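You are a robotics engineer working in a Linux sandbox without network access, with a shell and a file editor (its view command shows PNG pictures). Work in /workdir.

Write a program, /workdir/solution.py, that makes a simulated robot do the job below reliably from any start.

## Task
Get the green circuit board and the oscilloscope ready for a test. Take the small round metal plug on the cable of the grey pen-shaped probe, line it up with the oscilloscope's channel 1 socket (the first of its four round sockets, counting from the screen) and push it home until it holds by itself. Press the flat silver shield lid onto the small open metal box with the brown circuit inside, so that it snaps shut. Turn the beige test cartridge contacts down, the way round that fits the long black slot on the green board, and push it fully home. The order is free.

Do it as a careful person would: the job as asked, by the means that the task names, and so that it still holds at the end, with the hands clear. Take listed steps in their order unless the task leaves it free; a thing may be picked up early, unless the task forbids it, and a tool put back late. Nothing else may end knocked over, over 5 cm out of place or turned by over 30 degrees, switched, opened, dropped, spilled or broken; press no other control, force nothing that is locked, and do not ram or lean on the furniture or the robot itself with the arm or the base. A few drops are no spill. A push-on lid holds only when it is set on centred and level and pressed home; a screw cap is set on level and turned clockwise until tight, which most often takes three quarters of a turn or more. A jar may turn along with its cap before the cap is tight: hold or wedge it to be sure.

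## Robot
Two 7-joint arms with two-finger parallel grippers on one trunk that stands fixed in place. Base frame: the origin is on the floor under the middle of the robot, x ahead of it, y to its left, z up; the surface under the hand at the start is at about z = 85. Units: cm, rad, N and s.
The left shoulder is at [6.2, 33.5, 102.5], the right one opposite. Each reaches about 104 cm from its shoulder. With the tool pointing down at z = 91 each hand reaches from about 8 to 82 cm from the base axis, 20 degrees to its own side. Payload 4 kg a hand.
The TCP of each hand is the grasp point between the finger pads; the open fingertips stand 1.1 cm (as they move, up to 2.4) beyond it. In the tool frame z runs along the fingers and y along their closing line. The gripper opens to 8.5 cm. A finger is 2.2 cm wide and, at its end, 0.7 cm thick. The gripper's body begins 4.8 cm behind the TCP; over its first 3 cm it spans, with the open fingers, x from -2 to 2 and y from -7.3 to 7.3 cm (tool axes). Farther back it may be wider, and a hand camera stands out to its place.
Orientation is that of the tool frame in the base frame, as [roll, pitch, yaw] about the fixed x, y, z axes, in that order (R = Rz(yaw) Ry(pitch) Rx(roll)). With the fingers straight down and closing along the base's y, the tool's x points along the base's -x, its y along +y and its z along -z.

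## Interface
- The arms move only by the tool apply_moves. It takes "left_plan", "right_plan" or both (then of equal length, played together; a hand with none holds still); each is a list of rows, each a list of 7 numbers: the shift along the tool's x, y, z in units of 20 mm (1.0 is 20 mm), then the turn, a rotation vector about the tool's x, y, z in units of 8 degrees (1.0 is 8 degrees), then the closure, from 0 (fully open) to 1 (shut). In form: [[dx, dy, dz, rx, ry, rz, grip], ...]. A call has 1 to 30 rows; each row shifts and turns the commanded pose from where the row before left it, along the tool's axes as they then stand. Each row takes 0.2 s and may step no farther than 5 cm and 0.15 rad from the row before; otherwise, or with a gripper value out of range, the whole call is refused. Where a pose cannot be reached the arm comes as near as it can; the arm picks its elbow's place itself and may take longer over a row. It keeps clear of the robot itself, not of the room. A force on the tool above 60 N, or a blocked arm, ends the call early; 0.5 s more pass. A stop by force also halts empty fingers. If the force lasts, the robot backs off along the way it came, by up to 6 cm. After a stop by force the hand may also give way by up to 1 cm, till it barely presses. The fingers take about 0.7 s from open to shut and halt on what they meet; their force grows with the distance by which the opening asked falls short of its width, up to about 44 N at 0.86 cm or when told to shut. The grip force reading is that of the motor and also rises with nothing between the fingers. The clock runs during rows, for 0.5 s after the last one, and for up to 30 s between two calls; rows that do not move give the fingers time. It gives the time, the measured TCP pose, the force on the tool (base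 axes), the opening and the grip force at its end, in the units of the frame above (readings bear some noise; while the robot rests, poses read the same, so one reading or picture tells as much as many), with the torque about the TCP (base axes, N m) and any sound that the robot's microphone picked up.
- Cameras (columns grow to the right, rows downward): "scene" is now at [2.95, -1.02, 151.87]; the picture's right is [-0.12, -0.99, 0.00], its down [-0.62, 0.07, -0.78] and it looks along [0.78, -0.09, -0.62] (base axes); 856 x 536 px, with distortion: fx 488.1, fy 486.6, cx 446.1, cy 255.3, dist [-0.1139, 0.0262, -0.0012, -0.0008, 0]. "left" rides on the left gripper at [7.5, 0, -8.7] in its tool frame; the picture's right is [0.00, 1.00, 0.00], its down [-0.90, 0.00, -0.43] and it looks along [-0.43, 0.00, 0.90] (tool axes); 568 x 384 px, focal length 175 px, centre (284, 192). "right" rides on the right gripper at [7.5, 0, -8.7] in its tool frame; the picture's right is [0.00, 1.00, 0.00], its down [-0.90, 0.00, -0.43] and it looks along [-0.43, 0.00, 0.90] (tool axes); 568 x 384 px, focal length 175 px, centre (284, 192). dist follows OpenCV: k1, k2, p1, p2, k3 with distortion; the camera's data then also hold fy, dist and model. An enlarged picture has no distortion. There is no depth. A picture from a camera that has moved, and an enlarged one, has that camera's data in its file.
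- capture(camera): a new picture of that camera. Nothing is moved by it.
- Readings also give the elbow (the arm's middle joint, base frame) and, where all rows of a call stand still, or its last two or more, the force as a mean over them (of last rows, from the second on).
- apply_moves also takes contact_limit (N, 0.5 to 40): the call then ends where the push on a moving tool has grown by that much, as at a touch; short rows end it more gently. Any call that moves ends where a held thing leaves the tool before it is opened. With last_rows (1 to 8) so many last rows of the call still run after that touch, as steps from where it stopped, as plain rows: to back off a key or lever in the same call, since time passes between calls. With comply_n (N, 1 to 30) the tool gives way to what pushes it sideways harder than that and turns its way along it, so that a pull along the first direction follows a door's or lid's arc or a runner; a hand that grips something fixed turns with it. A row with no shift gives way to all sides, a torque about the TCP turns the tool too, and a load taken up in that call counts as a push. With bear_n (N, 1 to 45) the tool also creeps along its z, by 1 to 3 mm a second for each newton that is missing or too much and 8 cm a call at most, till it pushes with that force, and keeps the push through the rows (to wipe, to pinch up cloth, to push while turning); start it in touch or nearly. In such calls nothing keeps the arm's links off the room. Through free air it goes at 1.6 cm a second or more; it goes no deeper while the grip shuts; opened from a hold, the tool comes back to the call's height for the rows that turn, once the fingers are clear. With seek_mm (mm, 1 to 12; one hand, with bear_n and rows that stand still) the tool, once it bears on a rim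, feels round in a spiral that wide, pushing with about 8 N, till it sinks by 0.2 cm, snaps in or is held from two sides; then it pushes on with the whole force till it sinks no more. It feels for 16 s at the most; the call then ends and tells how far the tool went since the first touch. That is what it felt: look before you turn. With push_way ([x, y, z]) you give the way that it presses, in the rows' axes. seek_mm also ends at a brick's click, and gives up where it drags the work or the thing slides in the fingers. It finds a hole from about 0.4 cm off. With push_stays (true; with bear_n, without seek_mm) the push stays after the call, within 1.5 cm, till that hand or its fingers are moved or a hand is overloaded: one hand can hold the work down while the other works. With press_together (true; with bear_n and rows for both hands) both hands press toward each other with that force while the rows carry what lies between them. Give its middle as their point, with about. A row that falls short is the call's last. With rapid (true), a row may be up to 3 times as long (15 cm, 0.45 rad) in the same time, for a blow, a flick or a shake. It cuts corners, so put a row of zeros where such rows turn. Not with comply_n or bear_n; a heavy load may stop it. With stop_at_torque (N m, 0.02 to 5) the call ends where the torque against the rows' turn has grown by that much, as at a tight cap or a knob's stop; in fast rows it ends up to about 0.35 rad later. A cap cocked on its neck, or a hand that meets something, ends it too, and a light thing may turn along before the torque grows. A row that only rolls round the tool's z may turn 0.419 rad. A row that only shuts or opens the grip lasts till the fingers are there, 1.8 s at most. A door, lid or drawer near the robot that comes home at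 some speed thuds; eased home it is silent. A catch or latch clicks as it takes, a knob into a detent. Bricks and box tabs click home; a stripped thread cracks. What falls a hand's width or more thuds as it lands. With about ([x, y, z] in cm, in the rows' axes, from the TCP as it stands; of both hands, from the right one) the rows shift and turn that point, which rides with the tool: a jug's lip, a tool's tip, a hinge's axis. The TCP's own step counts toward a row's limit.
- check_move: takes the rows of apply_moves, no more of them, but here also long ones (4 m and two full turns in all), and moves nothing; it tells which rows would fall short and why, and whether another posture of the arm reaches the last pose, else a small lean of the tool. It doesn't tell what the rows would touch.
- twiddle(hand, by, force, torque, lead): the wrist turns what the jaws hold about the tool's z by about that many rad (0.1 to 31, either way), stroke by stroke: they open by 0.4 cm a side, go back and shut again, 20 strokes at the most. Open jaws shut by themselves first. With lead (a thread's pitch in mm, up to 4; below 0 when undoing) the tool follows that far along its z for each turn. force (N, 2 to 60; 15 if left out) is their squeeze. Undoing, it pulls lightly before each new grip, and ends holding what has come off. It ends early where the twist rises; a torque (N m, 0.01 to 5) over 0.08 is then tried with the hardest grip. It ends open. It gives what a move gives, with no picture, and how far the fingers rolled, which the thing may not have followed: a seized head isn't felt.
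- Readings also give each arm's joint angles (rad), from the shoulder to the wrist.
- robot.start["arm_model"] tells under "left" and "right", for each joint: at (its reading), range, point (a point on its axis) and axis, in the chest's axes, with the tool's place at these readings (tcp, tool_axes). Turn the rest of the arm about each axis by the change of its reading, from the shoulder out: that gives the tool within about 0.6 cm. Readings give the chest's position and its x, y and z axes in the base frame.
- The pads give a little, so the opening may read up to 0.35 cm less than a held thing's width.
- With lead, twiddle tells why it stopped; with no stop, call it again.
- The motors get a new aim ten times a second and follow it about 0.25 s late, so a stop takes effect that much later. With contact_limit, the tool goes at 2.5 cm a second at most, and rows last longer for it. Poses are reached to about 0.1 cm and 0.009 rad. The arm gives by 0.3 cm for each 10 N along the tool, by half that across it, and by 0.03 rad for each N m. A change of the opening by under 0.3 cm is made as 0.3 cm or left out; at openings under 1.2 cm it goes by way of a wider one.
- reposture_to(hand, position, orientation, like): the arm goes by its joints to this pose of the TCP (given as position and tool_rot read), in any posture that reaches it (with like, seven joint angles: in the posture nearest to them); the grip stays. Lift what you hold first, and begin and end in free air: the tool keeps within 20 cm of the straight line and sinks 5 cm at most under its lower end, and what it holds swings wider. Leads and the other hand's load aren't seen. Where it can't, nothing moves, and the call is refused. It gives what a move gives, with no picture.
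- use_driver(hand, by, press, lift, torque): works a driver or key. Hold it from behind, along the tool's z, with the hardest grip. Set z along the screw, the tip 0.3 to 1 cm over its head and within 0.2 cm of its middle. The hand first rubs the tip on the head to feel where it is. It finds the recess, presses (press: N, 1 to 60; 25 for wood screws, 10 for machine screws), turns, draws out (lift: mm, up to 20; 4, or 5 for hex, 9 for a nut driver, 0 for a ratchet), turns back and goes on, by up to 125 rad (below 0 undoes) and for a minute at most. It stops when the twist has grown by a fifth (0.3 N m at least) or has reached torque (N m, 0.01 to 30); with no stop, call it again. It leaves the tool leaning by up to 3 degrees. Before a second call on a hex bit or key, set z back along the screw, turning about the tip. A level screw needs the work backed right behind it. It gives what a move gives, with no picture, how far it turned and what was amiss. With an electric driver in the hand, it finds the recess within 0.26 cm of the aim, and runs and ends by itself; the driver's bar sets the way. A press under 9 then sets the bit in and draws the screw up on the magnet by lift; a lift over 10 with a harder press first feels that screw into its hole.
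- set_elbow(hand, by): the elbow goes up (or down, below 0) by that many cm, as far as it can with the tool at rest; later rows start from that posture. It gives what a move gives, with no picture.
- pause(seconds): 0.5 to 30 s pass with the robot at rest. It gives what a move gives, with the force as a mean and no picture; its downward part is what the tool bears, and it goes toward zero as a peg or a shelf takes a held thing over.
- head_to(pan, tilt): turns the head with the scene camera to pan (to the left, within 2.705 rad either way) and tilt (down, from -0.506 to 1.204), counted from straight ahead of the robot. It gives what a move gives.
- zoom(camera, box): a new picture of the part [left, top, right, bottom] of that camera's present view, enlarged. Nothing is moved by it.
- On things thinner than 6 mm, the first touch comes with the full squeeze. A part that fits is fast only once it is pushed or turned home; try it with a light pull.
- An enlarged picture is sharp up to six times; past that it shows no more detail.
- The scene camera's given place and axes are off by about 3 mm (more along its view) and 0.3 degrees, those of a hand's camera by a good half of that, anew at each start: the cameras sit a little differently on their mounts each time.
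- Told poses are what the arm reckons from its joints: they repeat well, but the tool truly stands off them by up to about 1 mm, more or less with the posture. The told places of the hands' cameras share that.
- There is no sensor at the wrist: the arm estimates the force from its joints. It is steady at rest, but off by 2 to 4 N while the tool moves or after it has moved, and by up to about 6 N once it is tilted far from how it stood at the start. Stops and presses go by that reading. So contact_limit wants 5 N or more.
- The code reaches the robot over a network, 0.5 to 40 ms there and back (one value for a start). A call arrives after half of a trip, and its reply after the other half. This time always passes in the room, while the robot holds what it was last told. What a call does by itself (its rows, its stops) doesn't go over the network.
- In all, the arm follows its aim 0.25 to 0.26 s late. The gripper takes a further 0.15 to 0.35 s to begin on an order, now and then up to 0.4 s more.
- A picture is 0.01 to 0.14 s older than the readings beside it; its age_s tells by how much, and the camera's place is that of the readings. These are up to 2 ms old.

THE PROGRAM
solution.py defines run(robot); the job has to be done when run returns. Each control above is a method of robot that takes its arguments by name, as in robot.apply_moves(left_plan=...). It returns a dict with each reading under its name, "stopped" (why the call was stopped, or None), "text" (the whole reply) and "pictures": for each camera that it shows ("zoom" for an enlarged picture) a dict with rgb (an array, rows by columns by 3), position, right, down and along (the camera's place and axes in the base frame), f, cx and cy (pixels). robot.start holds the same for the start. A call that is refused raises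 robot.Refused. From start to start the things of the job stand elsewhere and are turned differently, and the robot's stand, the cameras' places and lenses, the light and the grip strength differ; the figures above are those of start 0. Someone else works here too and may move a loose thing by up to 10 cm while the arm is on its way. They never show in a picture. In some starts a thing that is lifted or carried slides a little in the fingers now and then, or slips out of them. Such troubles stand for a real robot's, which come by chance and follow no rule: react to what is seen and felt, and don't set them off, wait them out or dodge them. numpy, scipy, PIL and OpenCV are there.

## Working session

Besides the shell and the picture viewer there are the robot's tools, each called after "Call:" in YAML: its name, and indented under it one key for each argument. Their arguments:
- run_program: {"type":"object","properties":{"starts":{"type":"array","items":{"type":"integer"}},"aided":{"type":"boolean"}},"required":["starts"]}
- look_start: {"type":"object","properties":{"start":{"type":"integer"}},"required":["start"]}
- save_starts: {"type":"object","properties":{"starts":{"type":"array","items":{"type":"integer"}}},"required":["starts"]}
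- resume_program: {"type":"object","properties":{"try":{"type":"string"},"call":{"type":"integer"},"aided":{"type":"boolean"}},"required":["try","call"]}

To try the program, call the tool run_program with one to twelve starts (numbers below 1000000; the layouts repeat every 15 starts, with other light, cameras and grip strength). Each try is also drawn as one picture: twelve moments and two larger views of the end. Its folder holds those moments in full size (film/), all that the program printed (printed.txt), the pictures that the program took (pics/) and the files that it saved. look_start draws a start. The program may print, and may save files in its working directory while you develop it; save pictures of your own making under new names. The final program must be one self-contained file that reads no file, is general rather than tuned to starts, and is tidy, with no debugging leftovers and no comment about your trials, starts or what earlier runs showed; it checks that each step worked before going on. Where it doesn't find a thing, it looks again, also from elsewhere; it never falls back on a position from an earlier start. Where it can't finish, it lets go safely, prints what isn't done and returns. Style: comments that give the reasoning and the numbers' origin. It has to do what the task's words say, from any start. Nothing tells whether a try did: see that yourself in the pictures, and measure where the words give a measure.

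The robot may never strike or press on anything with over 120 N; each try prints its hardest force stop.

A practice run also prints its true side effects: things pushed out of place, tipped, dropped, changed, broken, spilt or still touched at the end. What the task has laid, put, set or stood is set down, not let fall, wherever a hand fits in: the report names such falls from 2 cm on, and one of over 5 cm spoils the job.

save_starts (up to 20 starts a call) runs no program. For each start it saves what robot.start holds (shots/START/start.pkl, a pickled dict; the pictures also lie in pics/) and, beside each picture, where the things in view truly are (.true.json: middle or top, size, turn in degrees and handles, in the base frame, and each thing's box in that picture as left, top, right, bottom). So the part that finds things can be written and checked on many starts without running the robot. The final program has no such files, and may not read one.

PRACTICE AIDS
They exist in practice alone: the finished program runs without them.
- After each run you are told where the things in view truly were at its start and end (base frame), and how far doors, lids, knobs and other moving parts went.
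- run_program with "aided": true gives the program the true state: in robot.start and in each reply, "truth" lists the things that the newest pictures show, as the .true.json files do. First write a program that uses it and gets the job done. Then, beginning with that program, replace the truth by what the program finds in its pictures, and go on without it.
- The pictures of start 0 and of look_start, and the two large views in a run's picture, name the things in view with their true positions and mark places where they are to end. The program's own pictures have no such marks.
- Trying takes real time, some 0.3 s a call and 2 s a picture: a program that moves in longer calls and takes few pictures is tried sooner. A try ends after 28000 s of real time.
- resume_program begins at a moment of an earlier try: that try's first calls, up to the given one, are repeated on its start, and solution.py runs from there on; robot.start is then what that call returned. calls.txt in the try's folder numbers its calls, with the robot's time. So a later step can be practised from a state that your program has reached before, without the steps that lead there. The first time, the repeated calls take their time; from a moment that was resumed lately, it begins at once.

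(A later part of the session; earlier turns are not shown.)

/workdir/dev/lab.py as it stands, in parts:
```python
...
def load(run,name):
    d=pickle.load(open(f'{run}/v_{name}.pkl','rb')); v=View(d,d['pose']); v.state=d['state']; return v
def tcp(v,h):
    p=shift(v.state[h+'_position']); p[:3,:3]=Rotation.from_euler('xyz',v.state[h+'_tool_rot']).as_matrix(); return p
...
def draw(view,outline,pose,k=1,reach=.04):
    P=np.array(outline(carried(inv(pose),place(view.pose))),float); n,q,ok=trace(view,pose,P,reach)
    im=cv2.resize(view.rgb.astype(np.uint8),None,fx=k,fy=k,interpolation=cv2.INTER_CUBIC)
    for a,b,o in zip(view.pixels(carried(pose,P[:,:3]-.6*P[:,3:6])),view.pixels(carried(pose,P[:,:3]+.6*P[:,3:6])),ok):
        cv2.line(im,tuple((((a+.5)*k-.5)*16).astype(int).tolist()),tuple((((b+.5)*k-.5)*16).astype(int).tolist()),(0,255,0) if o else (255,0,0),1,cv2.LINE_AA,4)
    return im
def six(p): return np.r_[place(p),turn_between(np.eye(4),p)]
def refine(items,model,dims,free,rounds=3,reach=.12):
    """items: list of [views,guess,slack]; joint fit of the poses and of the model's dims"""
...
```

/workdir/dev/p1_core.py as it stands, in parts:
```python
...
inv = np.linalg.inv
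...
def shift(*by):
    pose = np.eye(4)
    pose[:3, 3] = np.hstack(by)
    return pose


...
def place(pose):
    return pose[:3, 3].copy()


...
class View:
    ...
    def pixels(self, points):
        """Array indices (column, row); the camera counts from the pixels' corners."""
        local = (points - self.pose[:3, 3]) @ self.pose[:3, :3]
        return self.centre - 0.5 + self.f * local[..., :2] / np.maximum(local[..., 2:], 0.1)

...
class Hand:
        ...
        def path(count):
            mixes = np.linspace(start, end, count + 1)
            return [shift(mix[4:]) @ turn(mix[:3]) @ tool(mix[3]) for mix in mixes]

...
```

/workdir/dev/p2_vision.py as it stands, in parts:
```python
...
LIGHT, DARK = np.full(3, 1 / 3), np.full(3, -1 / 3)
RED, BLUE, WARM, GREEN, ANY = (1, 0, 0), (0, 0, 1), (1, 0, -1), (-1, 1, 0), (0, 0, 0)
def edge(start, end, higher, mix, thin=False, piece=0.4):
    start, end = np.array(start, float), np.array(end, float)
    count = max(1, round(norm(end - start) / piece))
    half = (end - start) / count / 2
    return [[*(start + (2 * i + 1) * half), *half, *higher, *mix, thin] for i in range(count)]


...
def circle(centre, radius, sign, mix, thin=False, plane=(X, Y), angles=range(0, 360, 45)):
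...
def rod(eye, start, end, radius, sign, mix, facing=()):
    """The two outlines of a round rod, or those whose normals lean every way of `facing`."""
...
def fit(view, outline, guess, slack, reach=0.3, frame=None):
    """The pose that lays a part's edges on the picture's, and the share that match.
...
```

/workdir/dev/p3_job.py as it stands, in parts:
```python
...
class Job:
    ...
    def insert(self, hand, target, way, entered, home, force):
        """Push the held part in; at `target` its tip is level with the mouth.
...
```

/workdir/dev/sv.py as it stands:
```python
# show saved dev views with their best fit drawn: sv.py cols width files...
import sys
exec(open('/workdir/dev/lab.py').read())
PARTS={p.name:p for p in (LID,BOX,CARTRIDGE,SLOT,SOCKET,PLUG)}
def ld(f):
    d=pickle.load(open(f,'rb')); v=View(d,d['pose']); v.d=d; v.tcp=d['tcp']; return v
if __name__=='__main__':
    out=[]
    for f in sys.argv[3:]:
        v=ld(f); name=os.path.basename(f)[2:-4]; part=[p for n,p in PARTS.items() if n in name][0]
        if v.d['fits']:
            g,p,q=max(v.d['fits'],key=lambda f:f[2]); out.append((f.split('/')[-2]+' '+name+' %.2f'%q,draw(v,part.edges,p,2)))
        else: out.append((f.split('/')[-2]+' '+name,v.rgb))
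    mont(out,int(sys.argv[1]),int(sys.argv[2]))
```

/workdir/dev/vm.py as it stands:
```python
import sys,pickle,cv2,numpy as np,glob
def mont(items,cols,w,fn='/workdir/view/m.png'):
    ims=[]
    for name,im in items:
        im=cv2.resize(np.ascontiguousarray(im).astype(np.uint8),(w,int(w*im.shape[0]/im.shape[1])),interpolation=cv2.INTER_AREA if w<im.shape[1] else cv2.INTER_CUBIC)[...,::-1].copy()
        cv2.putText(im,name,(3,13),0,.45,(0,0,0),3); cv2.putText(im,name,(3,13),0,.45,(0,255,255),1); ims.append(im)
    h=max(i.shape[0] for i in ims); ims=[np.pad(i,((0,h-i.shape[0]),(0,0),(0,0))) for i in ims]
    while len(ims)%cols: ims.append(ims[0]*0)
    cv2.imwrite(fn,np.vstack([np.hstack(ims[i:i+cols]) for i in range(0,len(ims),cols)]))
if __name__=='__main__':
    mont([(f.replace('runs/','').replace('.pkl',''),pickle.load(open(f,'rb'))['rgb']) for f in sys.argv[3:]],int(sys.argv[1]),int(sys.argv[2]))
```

```bash
cd /workdir && for s in 16 28 19; do echo == $s; sed 's/np.float64//g; s/  */ /g' runs/020_start$s/printed.txt | grep -E "plug|socket" | cut -c1-135 | grep -v -E "probe plug \((-?0\.[0-9]+)"; done; ls runs/020_start16 runs/020_start28 | grep plug; python3 -c "
import pickle;s=pickle.load(open('shots/0/start.pkl','rb'));print([(j['range']) for j in s['arm_model']['right']['joints']] if 'joints' in s['arm_model']['right'] else s['arm_model']['right'])"
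```

```text
== 16
188.9 locate socket head [90.7 6.4 0. ] 0.77
192.6 locate plug head [ 71.4 -53.7 2. ] 0.95
201.7 locate plug v16 [ 70.6 -54.2 2. ] 0.97
201.7 measure plug v17 [ 70.52 -54.13 85.85 0.09] match [0.84]
203.5 measure plug v18 [ 70.56 -54.1 85.78 0.11] match [0.91]
208.0 seize plug call 142 opening 1.48 grip 30.2 F [-2. 0.8 0.7] off centre 0.03
209.1 grip right plug v19 moved(tool axes) [-0.09 -0.03 0.22] [-0.09 1.51 0.03] match 0.79 37 open 1.48
220.8 locate socket v20 [90. 5.9 0. ] 0.76
220.8 measure socket v21 [89.94 5.87 88.28 -0.1 ] match [0.99]
236.6 measure socket v22 [89.96 5.85 88.27 -0.06] match [0.97]
237.8 grip right plug v23 moved(tool axes) [-0.14 0.04 0.26] [ 0.11 1.2 -0.04] match 0.88 1 open 1.48
245.3 probe plug (0, 0) before [-0.54 -0.04 -0.01] after [ 0.11 0.04 0.03 0.15 0.15 -0.17] F [-8.6 -1.6 1.5] left [ 0.1 -0.6 22.2]
250.5 probe plug (0, 0.06) before [-0.42 -0. 0.13] after [ 0.11 0.03 0. 0.04 0.49 -0.3 ] F [-11. -1.7 0.9] left [ 0.1 -0.4 22.2]
255.7 probe plug (0, -0.06) before [-0.46 0.09 -0.05] after [ 0.09 -0.03 -0.04 0.03 0.49 -0.3 ] F [-11.2 -3.1 2.2] left [ 0.3 -0.7 22.4
260.8 probe plug (0, 0.12) before [-0.4 -0.03 0.1 ] after [ 0.1 -0.01 0.11 -0.32 0.55 -0.17] F [-9.3 -2.9 1.4] left [ 0.2 -0.5 22.2]
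266.0 probe plug (0, -0.12) before [-0.41 0.04 -0.22] after [ 0.08 0.04 -0.15 -0.21 0.49 -0.16] F [-9.3 -1.8 0.4] left [ 0.3 -0.6 22.1]
271.1 probe plug (0, 0.2) before [-0.52 -0.01 0.18] after [ 0.11 0.01 0.16 -0.25 0.49 -0.08] F [-9.4 -2.6 1.1] left [ 0.8 -0.6 22.4]
276.3 probe plug (0, -0.2) before [-0.46 -0.01 -0.17] after [ 0.09 -0.07 -0.22 -0.13 0.61 -0.24] F [-11.4 -2.9 1.9] left [ 0.4 -0.6 22.
309.9 grip right plug v24 moved(tool axes) [ 0.01 0. -0.01] [-0.02 0.05 0.01] match 0.84 1 open 1.48
311.0 grip right plug v25 moved(tool axes) [-0. -0. 0.] [ 0.04 -0.02 -0.03] match 0.95 1 open 1.48
335.1 grip right plug v26 moved(tool axes) [ 0.15 0.01 -0.21] [ 0.03 8.52 -0.02] match 0.79 37 open 1.48
335.1 HOME by sight plug [ 1.09 -0.01 0.29 -2.24 -7.18 0.6 ]
== 28
209.6 locate socket head [89.8 5.7 0. ] 0.81
213.2 locate plug head [ 70.4 -53.9 2. ] 0.96
223.3 locate plug v15 [ 70.6 -54. 2. ] 0.95
223.3 measure plug v16 [ 70.42 -54.01 85.82 0.17] match [0.84]
225.1 measure plug v17 [ 70.51 -54.04 85.74 -0.06] match [0.93]
229.4 seize plug call 151 opening 1.51 grip 36.1 F [ 3.2 0.5 -0.1] off centre -0.03
230.6 grip right plug v18 moved(tool axes) [-0.45 0.01 0.87] [-0.06 6.19 0.04] match 0.84 37 open 1.51
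241.9 locate socket v19 [89.9 5.9 0. ] 0.59
241.9 measure socket v20 [89.94 5.84 88.16 -0.31] match [0.91]
257.4 measure socket v21 [89.86 5.88 88.19 -0.24] match [0.9]
258.7 grip right plug v22 moved(tool axes) [ 0.06 0. -0.1 ] [-0.02 0.23 0.02] match 0.91 37 open 1.48
269.0 probe plug (0, 0) before [-0.46 -0.04 -0.07] after [ 0.2 -0.01 0.08 0.01 0.46 -0.34] F [-10.5 -4. 2.3] left [ 0.5 -1. 26. ]
274.2 probe plug (0, 0.06) before [-0.39 0.01 -0. ] after [ 0.19 -0.02 0.04 -0.09 0.51 0.09] F [-10.9 -1.8 3.7] left [ 0.2 -0.9 26.1]
279.4 probe plug (0, -0.06) before [-0.42 -0.06 -0.06] after [ 0.18 -0.03 0.04 -0.05 0.34 -0.27] F [-11.6 -0.9 1.8] left [ 0.4 -0.9 26.
284.6 probe plug (0, 0.12) before [-0.37 -0.01 0.18] after [ 0.22 0. 0.16 -0.18 0.4 0.19] F [-6. -2.6 1.6] left [-0.1 -0.8 26.2]
289.8 probe plug (0, -0.12) before [-0.41 -0.03 -0.12] after [ 0.17 -0.02 -0.1 -0.18 0.29 -0.38] F [-9. -1.5 1.9] left [ 0. -0.9 26. ]
295.0 probe plug (0, 0.2) before [-0.46 -0.07 0.19] after [ 0.19 -0.06 0.19 -0.18 0.17 -0.16] F [-7.1 -0.2 1.2] left [ 0.1 -0.9 26.4]
300.4 probe plug (0, -0.2) before [-0.48 -0.02 -0.26] after [ 0.18 0. -0.13 -0.18 0.4 0.02] F [-8.3 -1. 0.6] left [ 0. -0.8 26.2]
334.5 grip right plug v23 moved(tool axes) [0. 0. 0.] [-0.05 0.02 0.04] match 0.91 37 open 1.48
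338.4 grip right plug v24 moved(tool axes) [-0.01 -0. 0.01] [ 0.05 0.1 -0.04] match 0.91 37 open 1.48
376.0 grip right plug v25 moved(tool axes) [ 0.01 -0.01 -0.02] [ 0.13 -0.32 -0.11] match 0.91 37 open 1.48
376.0 HOME by sight plug [-0.35 -0.49 -0.32 0.38 -0.49 0.65]
== 19
208.3 locate socket head [90.1 6.2 0. ] 0.86
212.0 locate plug head [ 70.8 -53.6 2. ] 0.96
222.9 locate plug v15 [ 70.5 -54. 2. ] 0.93
222.9 measure plug v16 [ 70.46 -54.02 85.82 0.1 ] match [0.81]
224.6 measure plug v17 [ 70.49 -54.04 85.72 0.13] match [0.93]
228.6 seize plug call 155 opening 1.48 grip 29.1 F [-0.2 -3.3 0.5] off centre 0.02
229.7 grip right plug v18 moved(tool axes) [-0.38 0. 0.71] [-0.03 5.36 0.01] match 0.84 37 open 1.48
240.9 locate socket v19 [89.9 5.9 0. ] 0.73
240.9 measure socket v20 [89.88 5.81 88.18 -0.13] match [0.93]
255.7 measure socket v21 [89.85 5.83 88.22 -0.06] match [0.93]
257.6 grip right plug v22 moved(tool axes) [ 0.27 0.01 -0.47] [ 0.17 -4.44 -0.09] match 0.84 1 open 1.48
264.9 probe plug (0, 0) before [-0.45 -0.03 0.02] after [ 0.06 -0.02 -0.01 0.06 0.46 -0.16] F [-11. -3.6 2.5] left [ 2.2 2.7 28.2]
269.9 probe plug (0, 0.06) before [-0.49 0.04 0.02] after [ 0.03 0.08 0.02 -0.02 0.52 -0.14] F [-12.7 -1.9 2.9] left [ 1.9 2.7 28.8]
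275.0 probe plug (0, -0.06) before [-0.47 -0.03 -0.05] after [ 0.03 0.03 -0.04 -0.02 0.58 -0.25] F [-10.9 -3.7 1.3] left [ 2.1 2.6 28.8
280.1 probe plug (0, 0.12) before [-0.46 -0.07 0.02] after [ 0.04 0.05 0.07 -0.02 0.52 -0.14] F [-9.3 -3.5 1.4] left [ 2.1 2.6 28.8]
285.1 probe plug (0, -0.12) before [-0.42 -0.06 -0.07] after [ 0.03 0.04 -0.07 -0.22 0.18 -0.23] F [-8.7 -2.3 -0.4] left [ 2.1 2.6 28.9
290.2 probe plug (0, 0.2) before [-0.46 -0.05 0.21] after [ 0.03 0.03 0.22 -0.02 0.81 -0.25] F [-11.9 -2.9 2.7] left [ 2.1 2.7 28.8]
295.3 probe plug (0, -0.2) before [-0.51 -0.06 -0.24] after [ 0.29 0. -0.16 -0.02 0.29 -0.14] F [-6.3 -0.3 1.7] left [ 1.8 2.8 29.1]
328.4 grip right plug v23 moved(tool axes) [-0.27 -0.02 0.5 ] [-0.15 4.66 0.08] match 0.93 37 open 1.48
332.0 grip right plug v24 moved(tool axes) [ 0.02 0. -0.04] [-0.05 -0.12 0.04] match 0.86 37 open 1.48
 File "solution.py", line 911, in connect_plug
 self.insert(hand, mouth(socket), socket[:3, 0], 0.35, 1.25, 30)
<run_path>.Trouble: the plug did not go home
v_16_wide_plug.pkl
v_17_at_plug.pkl
v_18_at_plug.pkl
v_19_held_plug_right.pkl
v_23_held_plug_right.pkl
v_24_held_plug_right.pkl
v_25_held_plug_right.pkl
v_26_held_plug_right.pkl
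v_15_wide_plug.pkl
v_16_at_plug.pkl
v_17_at_plug.pkl
v_18_held_plug_right.pkl
v_22_held_plug_right.pkl
v_23_held_plug_right.pkl
v_24_held_plug_right.pkl
v_25_held_plug_right.pkl
{'at': [0.60685, 0.16703, -0.02269, 1.08996, 0.00419, 1.88338, 2.51415], 'range': [[-3.05433, 3.05433], [-2.19911, 2.19911], [-3.05433, 3.05433], [0.03491, 2.53073], [-3.05433, 3.05433], [-2.04204, 2.04204], [-3.05433, 3.05433]], 'point': [[6.0, -33.0, -12.84], [6.31, -33.44, 0.0], [9.54, -31.97, 20.75], [12.04, -29.46, 41.49], [27.71, -17.3, 47.93], [35.85, -11.36, 51.2], [35.86, -11.34, 34.46]], 'axis': [[0.0, 0.0, 1.0], [-0.5703, 0.8214, 0.0], [-0.1366, -0.0948, -0.9861], [-0.5885, 0.8085, 0.0038], [-0.7697, -0.5588, -0.3087], [-0.5874, 0.8093, -0.0003], [-0.0012, -0.0005, 1.0]], 'slides': [False, False, False, False, False, False, False], 'tcp': [35.88, -11.33, 20.25], 'tool_axes': [[-1.0, -0.0004, -0.0012], [-0.0004, 1.0, 0.0005], [0.0012, 0.0005, -1.0]]}
```

```bash
cd /workdir && python3 dev/sv.py 3 520 runs/020_start16/v_*held_plug* runs/020_start28/v_*held_plug* | head
```

```text
(no output)
```

View /workdir/view/m.png

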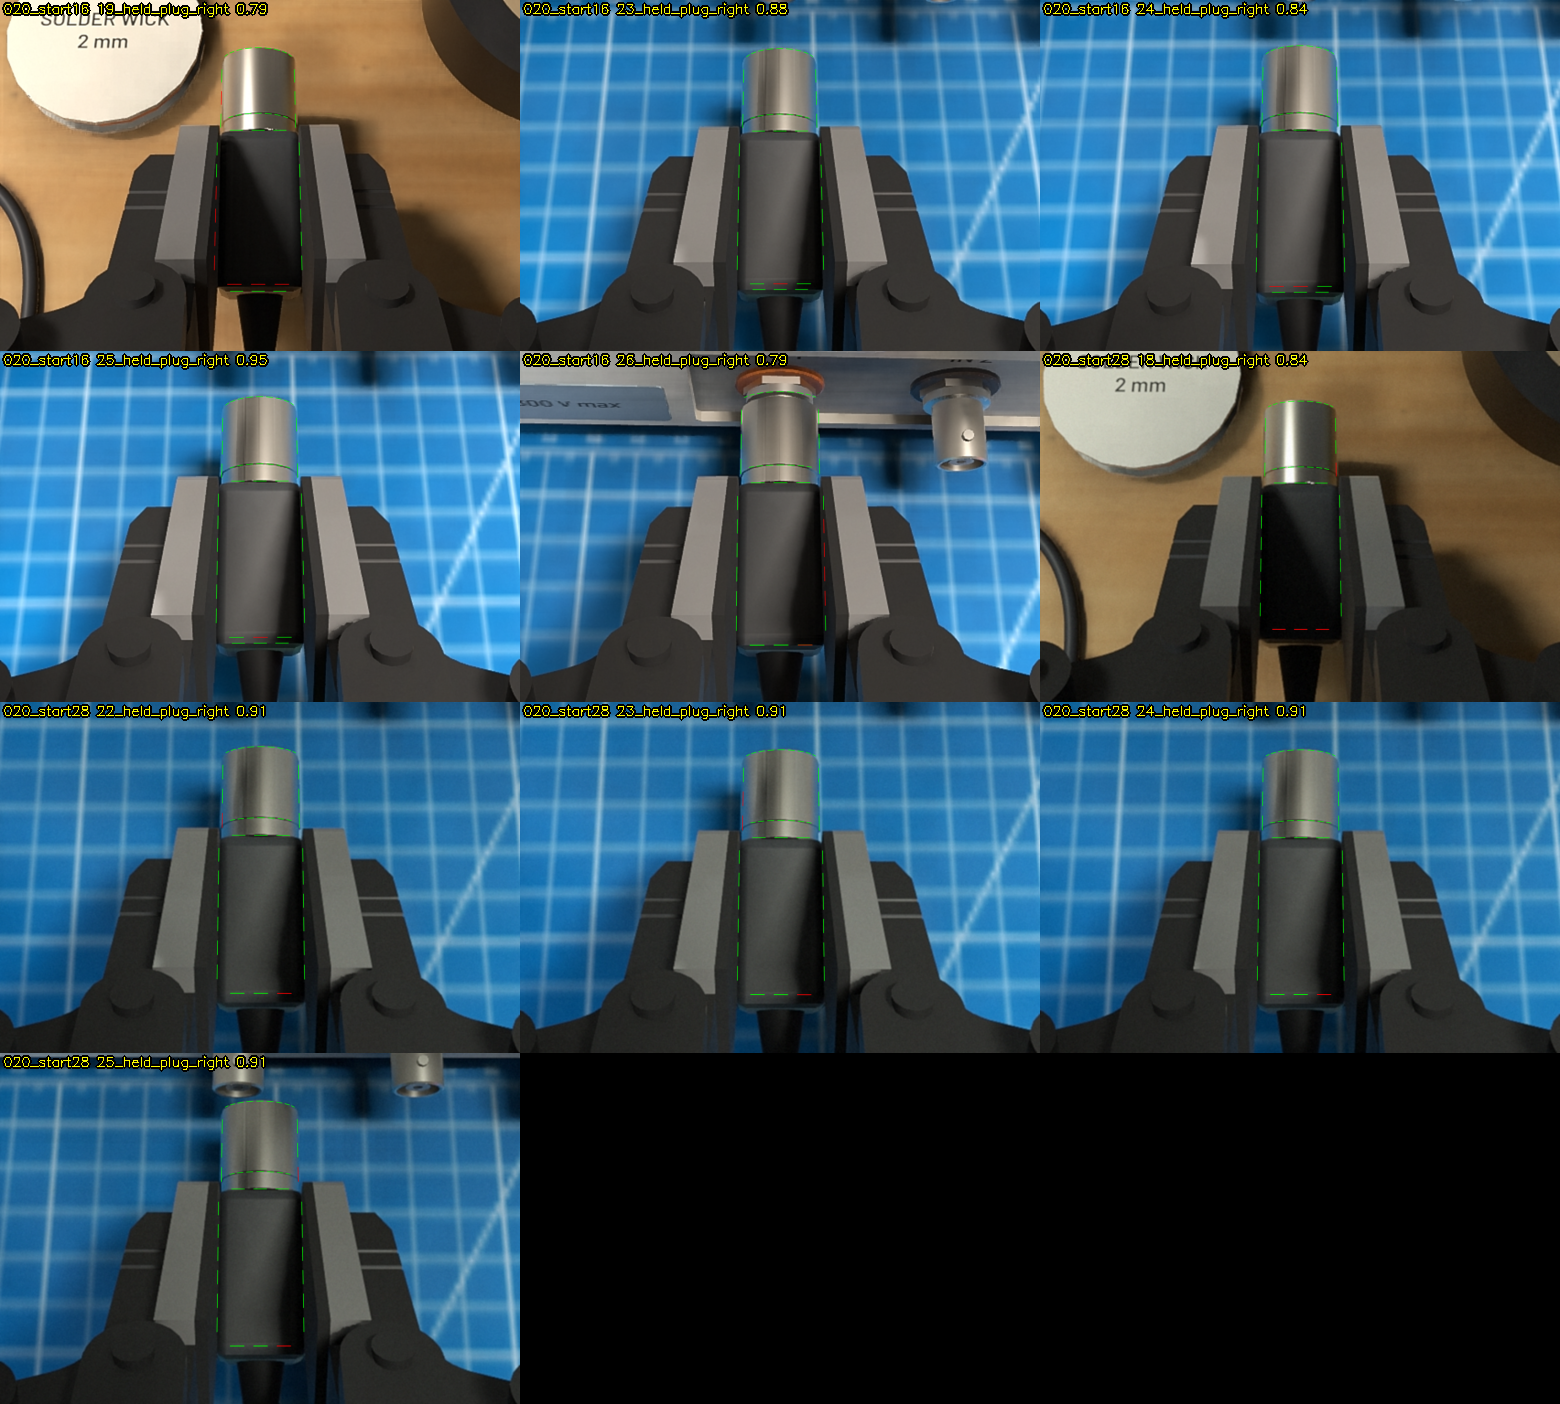

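```bash
cd /workdir && cat > dev/f9.py <<'E'
exec(open('/workdir/dev/sv.py').read().split("if __name__")[0])
out=[]
for r in ['019_start0','019_start16','019_start4','020_start17','020_start28','020_start19']:
    fs=sorted(glob.glob(f'runs/{r}/v_*held_plug*')); g=ld(fs[0]).d['old']
    for f in fs[:2]:
        v=ld(f); p=v.tcp@g
        im=draw(v,plug_edges,p,3); raw=cv2.resize(v.rgb.astype(np.uint8),None,fx=3,fy=3,interpolation=cv2.INTER_CUBIC)
        c=int(3*v.pixels(place(p))[0]); im=(255*(im[:,c-190:c+190]/255.)**.6)
        out.append((r[4:]+' '+os.path.basename(f)[2:4],im))
    print(r,six(g),v.rgb.shape,v.f)
mont(out,6,300)
E
python3 dev/f9.py
```

```text
019_start0 [ -0.7     0.      2.008 165.021  -0.174  71.626] (384, 568, 3) 809.4
019_start16 [ -0.609   0.      2.011 163.226   0.106  75.453] (384, 568, 3) 790.3
019_start4 [ -0.71    0.      2.022 165.341  -0.214  70.687] (384, 568, 3) 781.2
020_start17 [  -0.734    0.       2.048 -169.149    0.     -61.552] (384, 568, 3) 772.2
020_start28 [  -0.725    0.       1.998 -165.01    -0.     -71.915] (384, 568, 3) 856.6
020_start19 [  -0.678    0.       2.019 -164.502   -0.     -73.068] (384, 568, 3) 819.3
```

View /workdir/view/m.png

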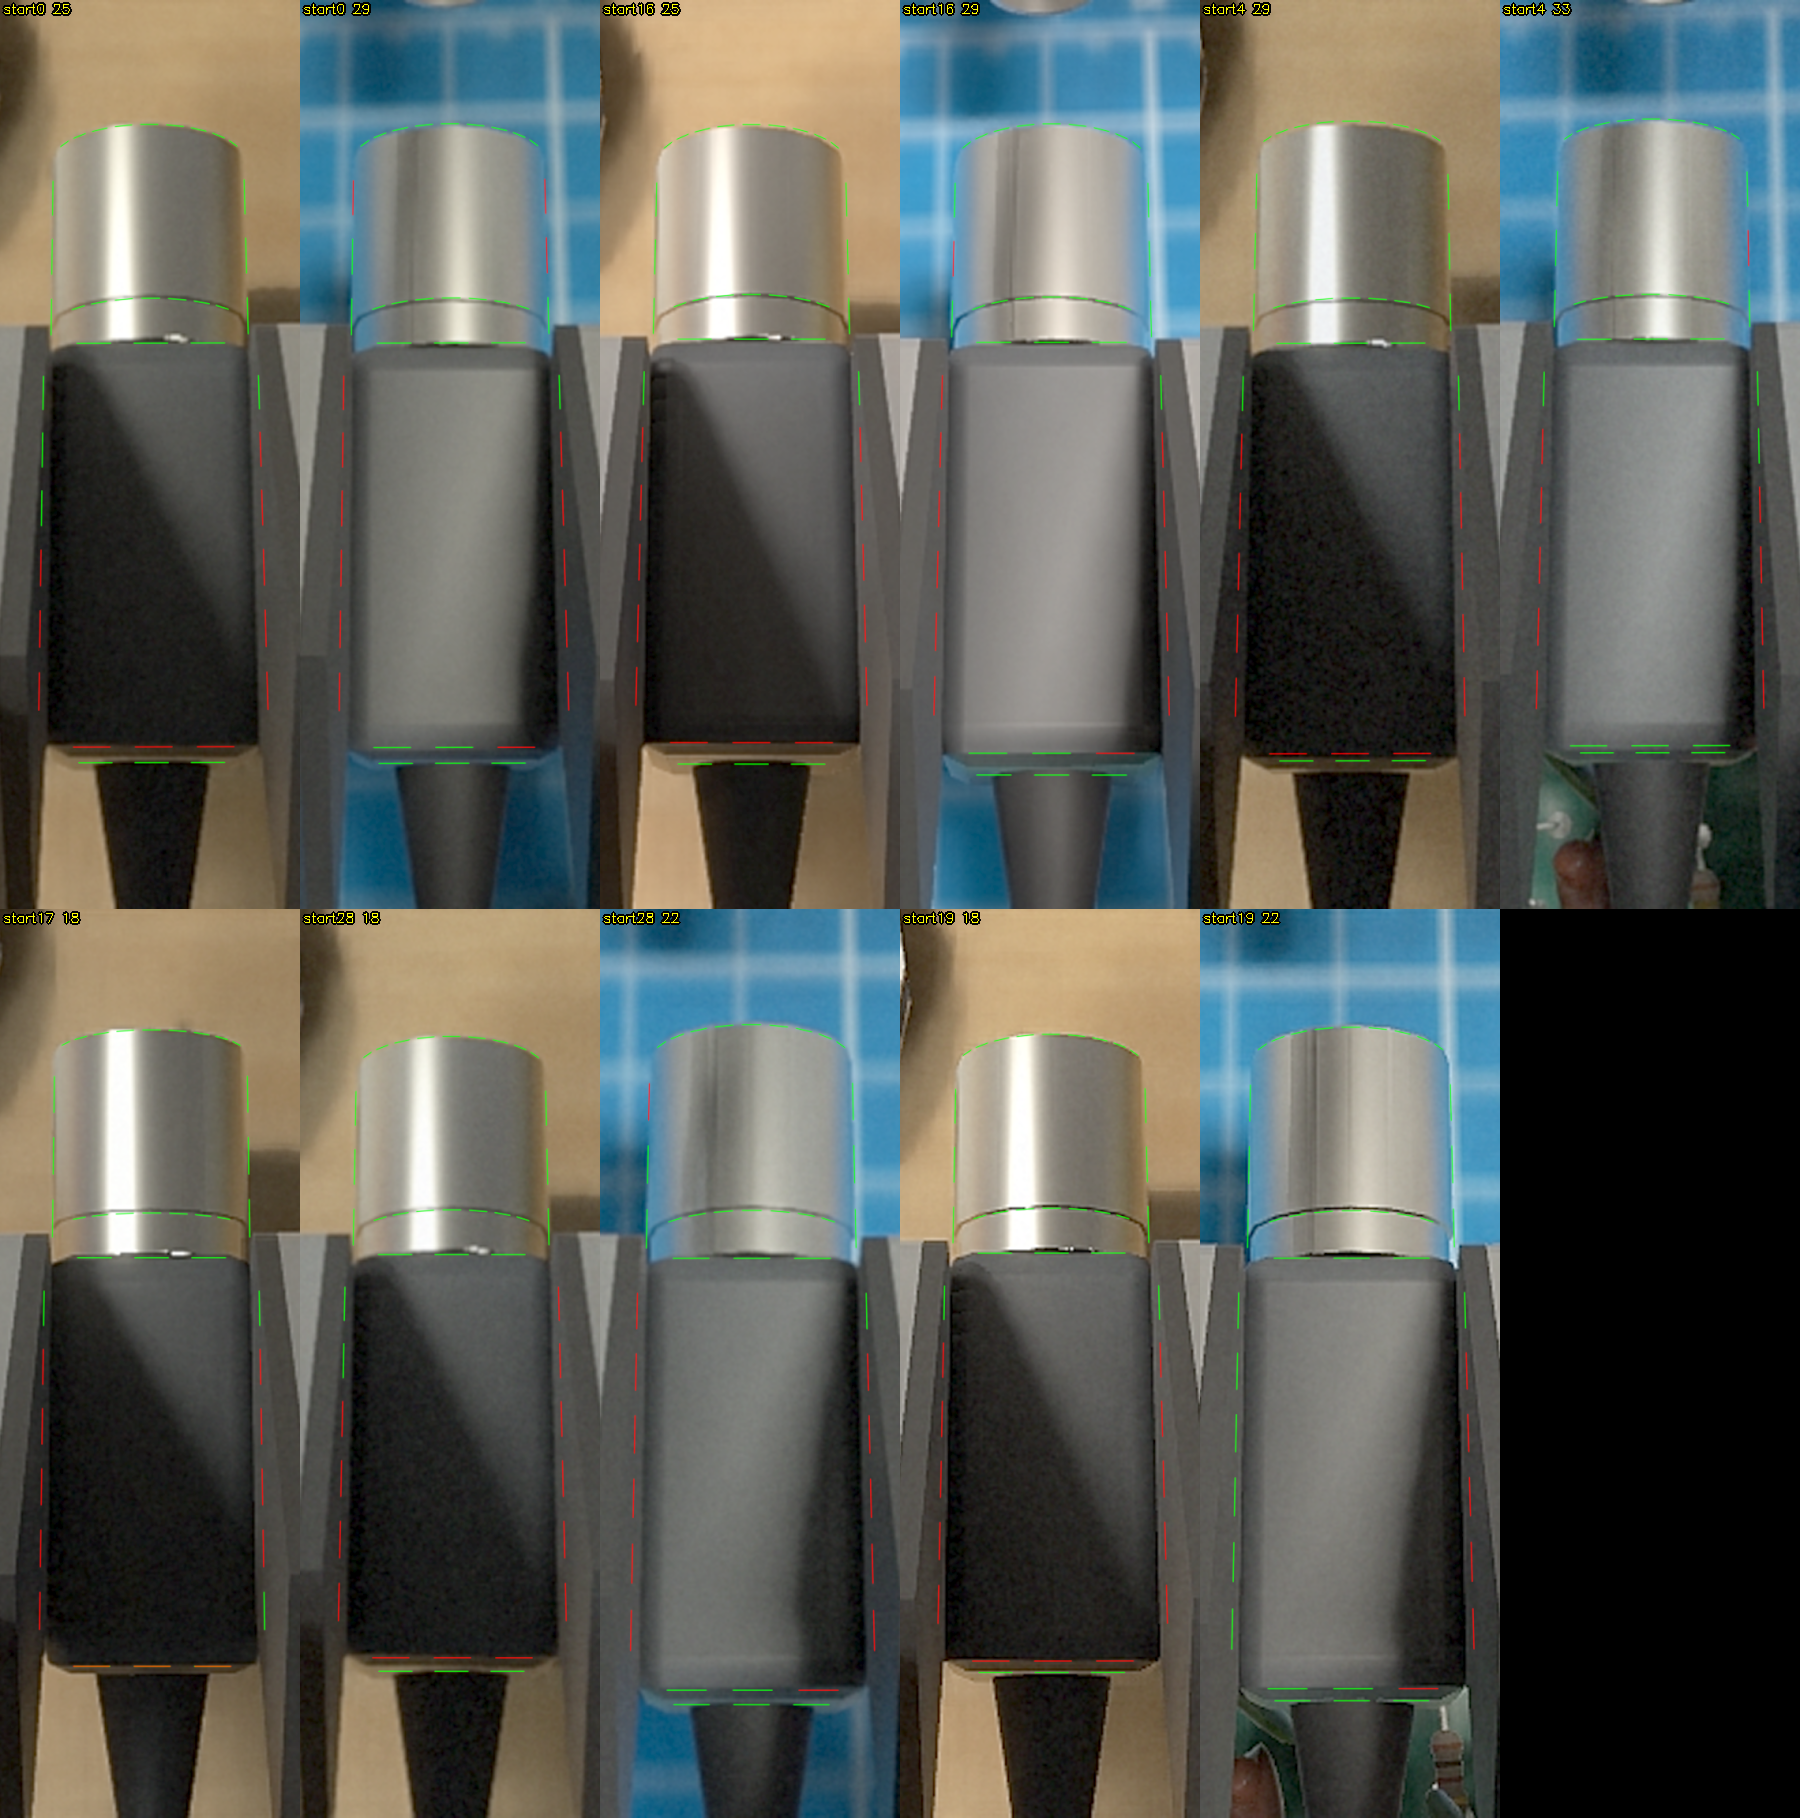

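```bash
cd /workdir && cat > dev/f10.py <<'E'
exec(open('/workdir/dev/sv.py').read().split("if __name__")[0])
def cone(eye,x0,x1,r0,r1,mix=DARK):
    out=[]
    for s in (1,-1): out+=edge((x0,s*r0,0),(x1,s*r1,0),-s*Y,mix,piece=.2)
    return out
def model(eye,rear=1.355,r0=.38,r1=.28,R=.72,tip=2.97,gr=1.65,front=1.3,use='brgfck'):
    P=[]
    if 'b' in use: P+=rod(eye,1.5*X,2.9*X,R,1,ANY)
    if 'r' in use: P+=circle(tip*X,R,1,ANY,plane=(Y,Z),angles=range(30,151,15))
    if 'g' in use: P+=circle(gr*X,R,1,DARK,thin=True,plane=(Y,Z),angles=range(45,136,15))
    if 'f' in use: P+=edge((front,-.6,.7),(front,.6,.7),X,LIGHT)
    if 'c' in use: P+=cone(eye,-1.7,-2.5,r0,r1)
    if 'k' in use: P+=edge((-rear,-.3,.6),(-rear,.3,.6),X,LIGHT,piece=.15)
    return P
items=[]
for r in ['019_start0','019_start16','019_start4','020_start16','020_start17','020_start28','020_start19']:
    fs=sorted(glob.glob(f'runs/{r}/v_*held_plug*')); g=ld(fs[0]).d['old']
    for f in fs[:3]:
        v=ld(f); items.append([[v],v.tcp@g,[.5,.2,.005,.01,.01,.06],f])
dims,poses=refine([i[:3] for i in items],model,dict(rear=1.355,r0=.37,r1=.28,R=.72,tip=2.97,gr=1.65,front=1.3),['rear','r0','r1','R','gr','front'],reach=.08)
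for use in ('brgfck','brgfc','brgfk','rgfc'):
  for sl in (.3,):
    res=[]
    for (v,),g,_,f in items:
        row=[]
        for dz in (0,.4):
            p,q=fit(v,lambda e:model(e,use=use,**dims),g@shift(0,0,dz),(.5,.05,sl,.02,.05,.06),.2)
            row+=[place(inv(g)@p)[2],q]
        res.append(row)
    res=np.array(res); print(use,sl,'dz',res[:,0].round(2),'\n   from .4',res[:,2].round(2),'\n  std',res.std(0),res.mean(0))
E
python3 dev/f10.py
```

```text
{'rear': 1.353, 'r0': 0.348, 'r1': 0.223, 'R': 0.71, 'tip': 2.97, 'gr': 1.656, 'front': 1.345} med 0.0026 n 596
brgfck 0.3 dz [-0.   -0.01  0.28  0.27 -0.03 -0.03  0.27  0.03 -0.01  0.33  0.02  0.02 -0.03  0.25 -0.01  0.27  0.25  0.02  0.01] 
   from .4 [-0.   -0.01  0.28  0.27 -0.02 -0.03  0.27  0.03 -0.01  0.33  0.02  0.02 -0.02  0.25 -0.01 -0.01  0.25  0.02  0.01] 
  std [0.135 0.055 0.13  0.054] [0.1   0.817 0.086 0.818]
brgfc 0.3 dz [-0.    0.05  0.01  0.   -0.04 -0.04  0.01  0.01 -0.01  0.04  0.01  0.02 -0.03 -0.03 -0.    0.    0.01 -0.01 -0.02] 
   from .4 [-0.    0.05  0.01  0.   -0.04 -0.04  0.01  0.01 -0.01  0.04  0.01  0.02 -0.02 -0.03 -0.    0.01  0.01 -0.01 -0.02] 
  std [0.024 0.047 0.024 0.047] [-0.002  0.861 -0.     0.861]
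brgfk 0.3 dz [ 0.28 -0.    0.27  0.28 -0.02 -0.03  0.27  0.03 -0.01  0.33  0.02  0.02  0.17  0.25 -0.01  0.27  0.25  0.02  0.02] 
   from .4 [ 0.28 -0.    0.27  0.28 -0.02 -0.03  0.27  0.03 -0.01  0.33  0.02  0.02  0.17  0.25 -0.01 -0.01  0.26  0.02  0.02] 
  std [0.133 0.053 0.132 0.053] [0.127 0.929 0.113 0.929]
rgfc 0.3 dz [-0.    0.04  0.03  0.01 -0.06 -0.03  0.02  0.   -0.    0.05  0.    0.02 -0.02 -0.03 -0.02 -0.    0.02 -0.03 -0.02] 
   from .4 [-0.    0.04  0.03  0.01 -0.05 -0.03  0.02  0.   -0.    0.05  0.01  0.02 -0.02 -0.03 -0.01  0.    0.02 -0.03 -0.02] 
  std [0.026 0.047 0.026 0.047] [-0.002  0.869  0.001  0.869]
```

```bash
cd /workdir && ls runs/020_start16/film runs/020_start16/pics | head -60; python3 - <<'E'
import glob,cv2,sys
sys.path.insert(0,'dev')
from vm import mont
fs=sorted(glob.glob('runs/020_start16/film/*'))[-4:]+sorted(glob.glob('runs/020_start28/film/*'))[-2:]
mont([(f[5:],cv2.imread(f)[...,::-1]) for f in fs],2,800)
E
```

```text
runs/020_start16/film:
00_0s.png
01_20s.png
02_46s.png
03_66s.png
04_83s.png
05_106s.png
06_125s.png
07_156s.png
08_203s.png
09_242s.png
10_299s.png
11_343s.png

runs/020_start16/pics:
000_left.json
000_left.png
000_right.json
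000_right.png
000_scene.json
000_scene.png
003_zoom.json
003_zoom.png
008_zoom.json
008_zoom.png
014_zoom.json
014_zoom.png
016_zoom.json
016_zoom.png
018_zoom.json
018_zoom.png
020_zoom.json
020_zoom.png
023_zoom.json
023_zoom.png
025_zoom.json
025_zoom.png
029_zoom.json
029_zoom.png
030_zoom.json
030_zoom.png
032_zoom.json
032_zoom.png
039_zoom.json
039_zoom.png
046_zoom.json
046_zoom.png
048_zoom.json
048_zoom.png
055_zoom.json
055_zoom.png
065_zoom.json
065_zoom.png
066_zoom.json
066_zoom.png
068_zoom.json
068_zoom.png
136_zoom.json
136_zoom.png
138_zoom.json
```

View /workdir/view/m.png

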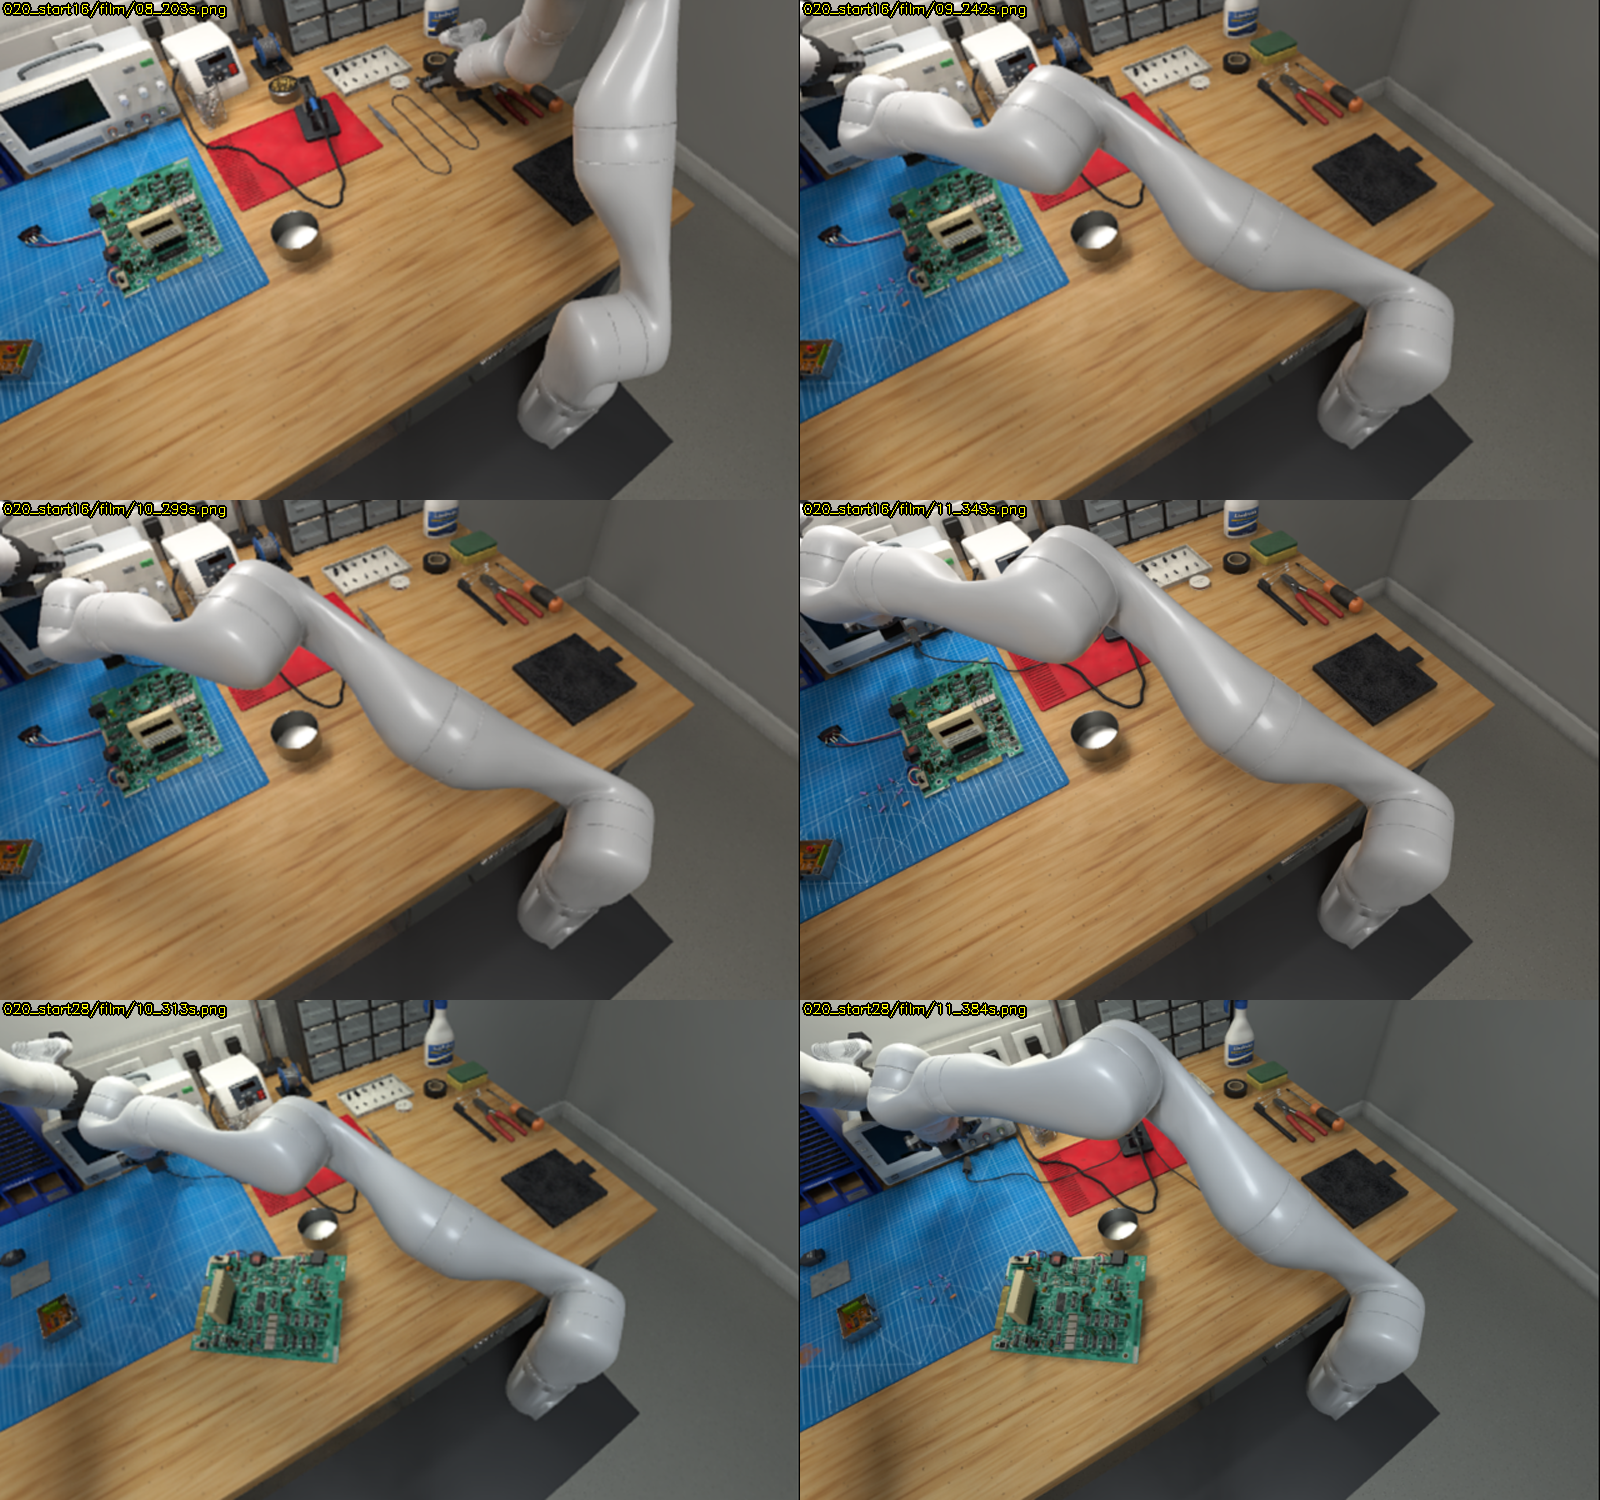

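```bash
cd /workdir && grep -n "heard" runs/020_start*/printed.txt runs/019*/printed.txt | cut -c1-200; sed -n '/165.3 lined/,/209.6/p' runs/020_start28/printed.txt | cut -c1-330; python3 dev/sv.py 3 520 runs/020_start28/v_1[234]_held* runs/020_start19/v_09* runs/020_start19/v_1[12]_*
```

```text
runs/020_start16/printed.txt:41:184.4   call 127   ['heard: snap']
runs/020_start16/printed.txt:82:334.0   call 230   ['heard: snap']
runs/020_start17/printed.txt:30:142.3   call 107   ['heard: snap']
runs/020_start28/printed.txt:49:196.2   call 134   ['heard: snap']
runs/020_start28/printed.txt:110:373.8   call 244   ['heard: snap']
runs/020_start28/printed.txt:112:376.0   call 245   ['heard: pop']
runs/019_start0/printed.txt:17: 56.8   call 45   ['heard: snap']
runs/019_start0/printed.txt:43:124.4   call 94   ['heard: snap']
runs/019_start16/printed.txt:21: 66.9   call 49   ['heard: snap']
runs/019_start16/printed.txt:48:155.6   call 102   ['heard: snap']
runs/019_start16/printed.txt:227:436.9   call 301   ['heard: snap']
runs/019_start4/printed.txt:14: 53.2   call 37 STOP stopped in row 12 (left hand): the held thing left the tool; the commanded pose is now the measured one ['heard: thud']
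165.3 lined up: call 118 [ 0.35  0.06  0.05  0.17  0.02 -0.35] twist -26 strain 0.77
166.6    push right [ 0.12  0.    0.04  0.17  0.02 -0.23] F [-0.6 -0.6  3.5] T [-0.23  0.24 -0.05]
167.8    push right [ 0.12  0.    0.04  0.17  0.02 -0.23] F [-1.4 -1.   6.9] T [-0.26  0.31 -0.06]
168.9    push right [ 0.12  0.    0.03  0.21 -0.09 -0.23] F [-1.9 -1.2  9.2] T [-0.28  0.37 -0.03]
169.9    push right [ 0.12 -0.01  0.02  0.21 -0.09 -0.23] F [-2.4 -1.4 11.3] T [-0.29  0.44 -0.03]
171.2    eased [ 0.12 -0.02  0.01  0.17  0.02 -0.23] F [-0.8 -0.6  1.7]
181.8   call 124 STOP stopped in row 2 (right hand): it sank and bears again, or is held from two sides; the commanded pose is now the measured one ['stopped in row 2 (right hand): it sank and bears again, or is held from two sides; the commanded pose is now the measured one']
183.1    push right [-0.38  0.3   0.26  0.18 -0.8   1.08] F [-0.4 -2.6  5.8] T [ 0.1   0.42 -0.03]
184.5    push right [-0.38  0.29  0.25  0.22 -0.91  1.08] F [-1.3 -3.1 10.2] T [ 0.08  0.54 -0.1 ]
185.8    push right [-0.4   0.28  0.25  0.22 -0.91  1.26] F [-2.9 -3.8 13.3] T [ 0.05  0.55 -0.1 ]
187.2    push right [-0.48  0.25  0.24  0.17 -0.91  1.48] F [-4.7 -4.6 17.6] T [ 0.    0.54 -0.08]
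188.5    push right [-0.69  0.2   0.23  0.17 -0.91  1.54] F [-1.6 -3.6 19.2] T [-0.08  0.69 -0.11]
189.8    push right [-0.7   0.19  0.22  0.25 -1.12  1.54] F [-2.6 -4.  23.5] T [-0.08  0.76 -0.12]
191.0    push right [-0.7   0.17  0.21  0.29 -1.07  1.66] F [-3.7 -4.5 26.7] T [-0.07  0.78 -0.1 ]
191.9    push right [-0.73  0.09  0.19  0.21 -1.17  1.77] F [-3.7 -4.7 28.5] T [-0.07  0.8  -0.11]
192.9    push right [-0.75  0.03  0.18  0.2  -1.12  1.94] F [-3.1 -5.2 29.4] T [-0.11  0.76 -0.09]
196.2   call 134   ['heard: snap']
Traceback (most recent call last):
  File "solution.py", line 1083, in run
    try: step()
         ~~~~^^
  File "solution.py", line 864, in seat_cartridge
    self.insert(right, mouth(slot), -Z, 0.17, 0.86, 30)
    ~~~~~~~~~~~^^^^^^^^^^^^^^^^^^^^^^^^^^^^^^^^^^^^^^^^
  File "solution.py", line 1076, in insert
    _ins(self, hand, shift(o) @ target, way, entered, home, force)
    ~~~~^^^^^^^^^^^^^^^^^^^^^^^^^^^^^^^^^^^^^^^^^^^^^^^^^^^^^^^^^^
  File "solution.py", line 771, in insert
    raise Trouble(f"the {hand.load.name} did not go home")
<run_path>.Trouble: the cartridge did not go home

206.9   call 138 STOP stopped in row 13 (right hand): the force on the tool changed by as much as was asked; the commanded pose now lies on the row's line, as far along as the tool got []
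209.6 locate socket head [89.8  5.7  0. ] 0.81
```

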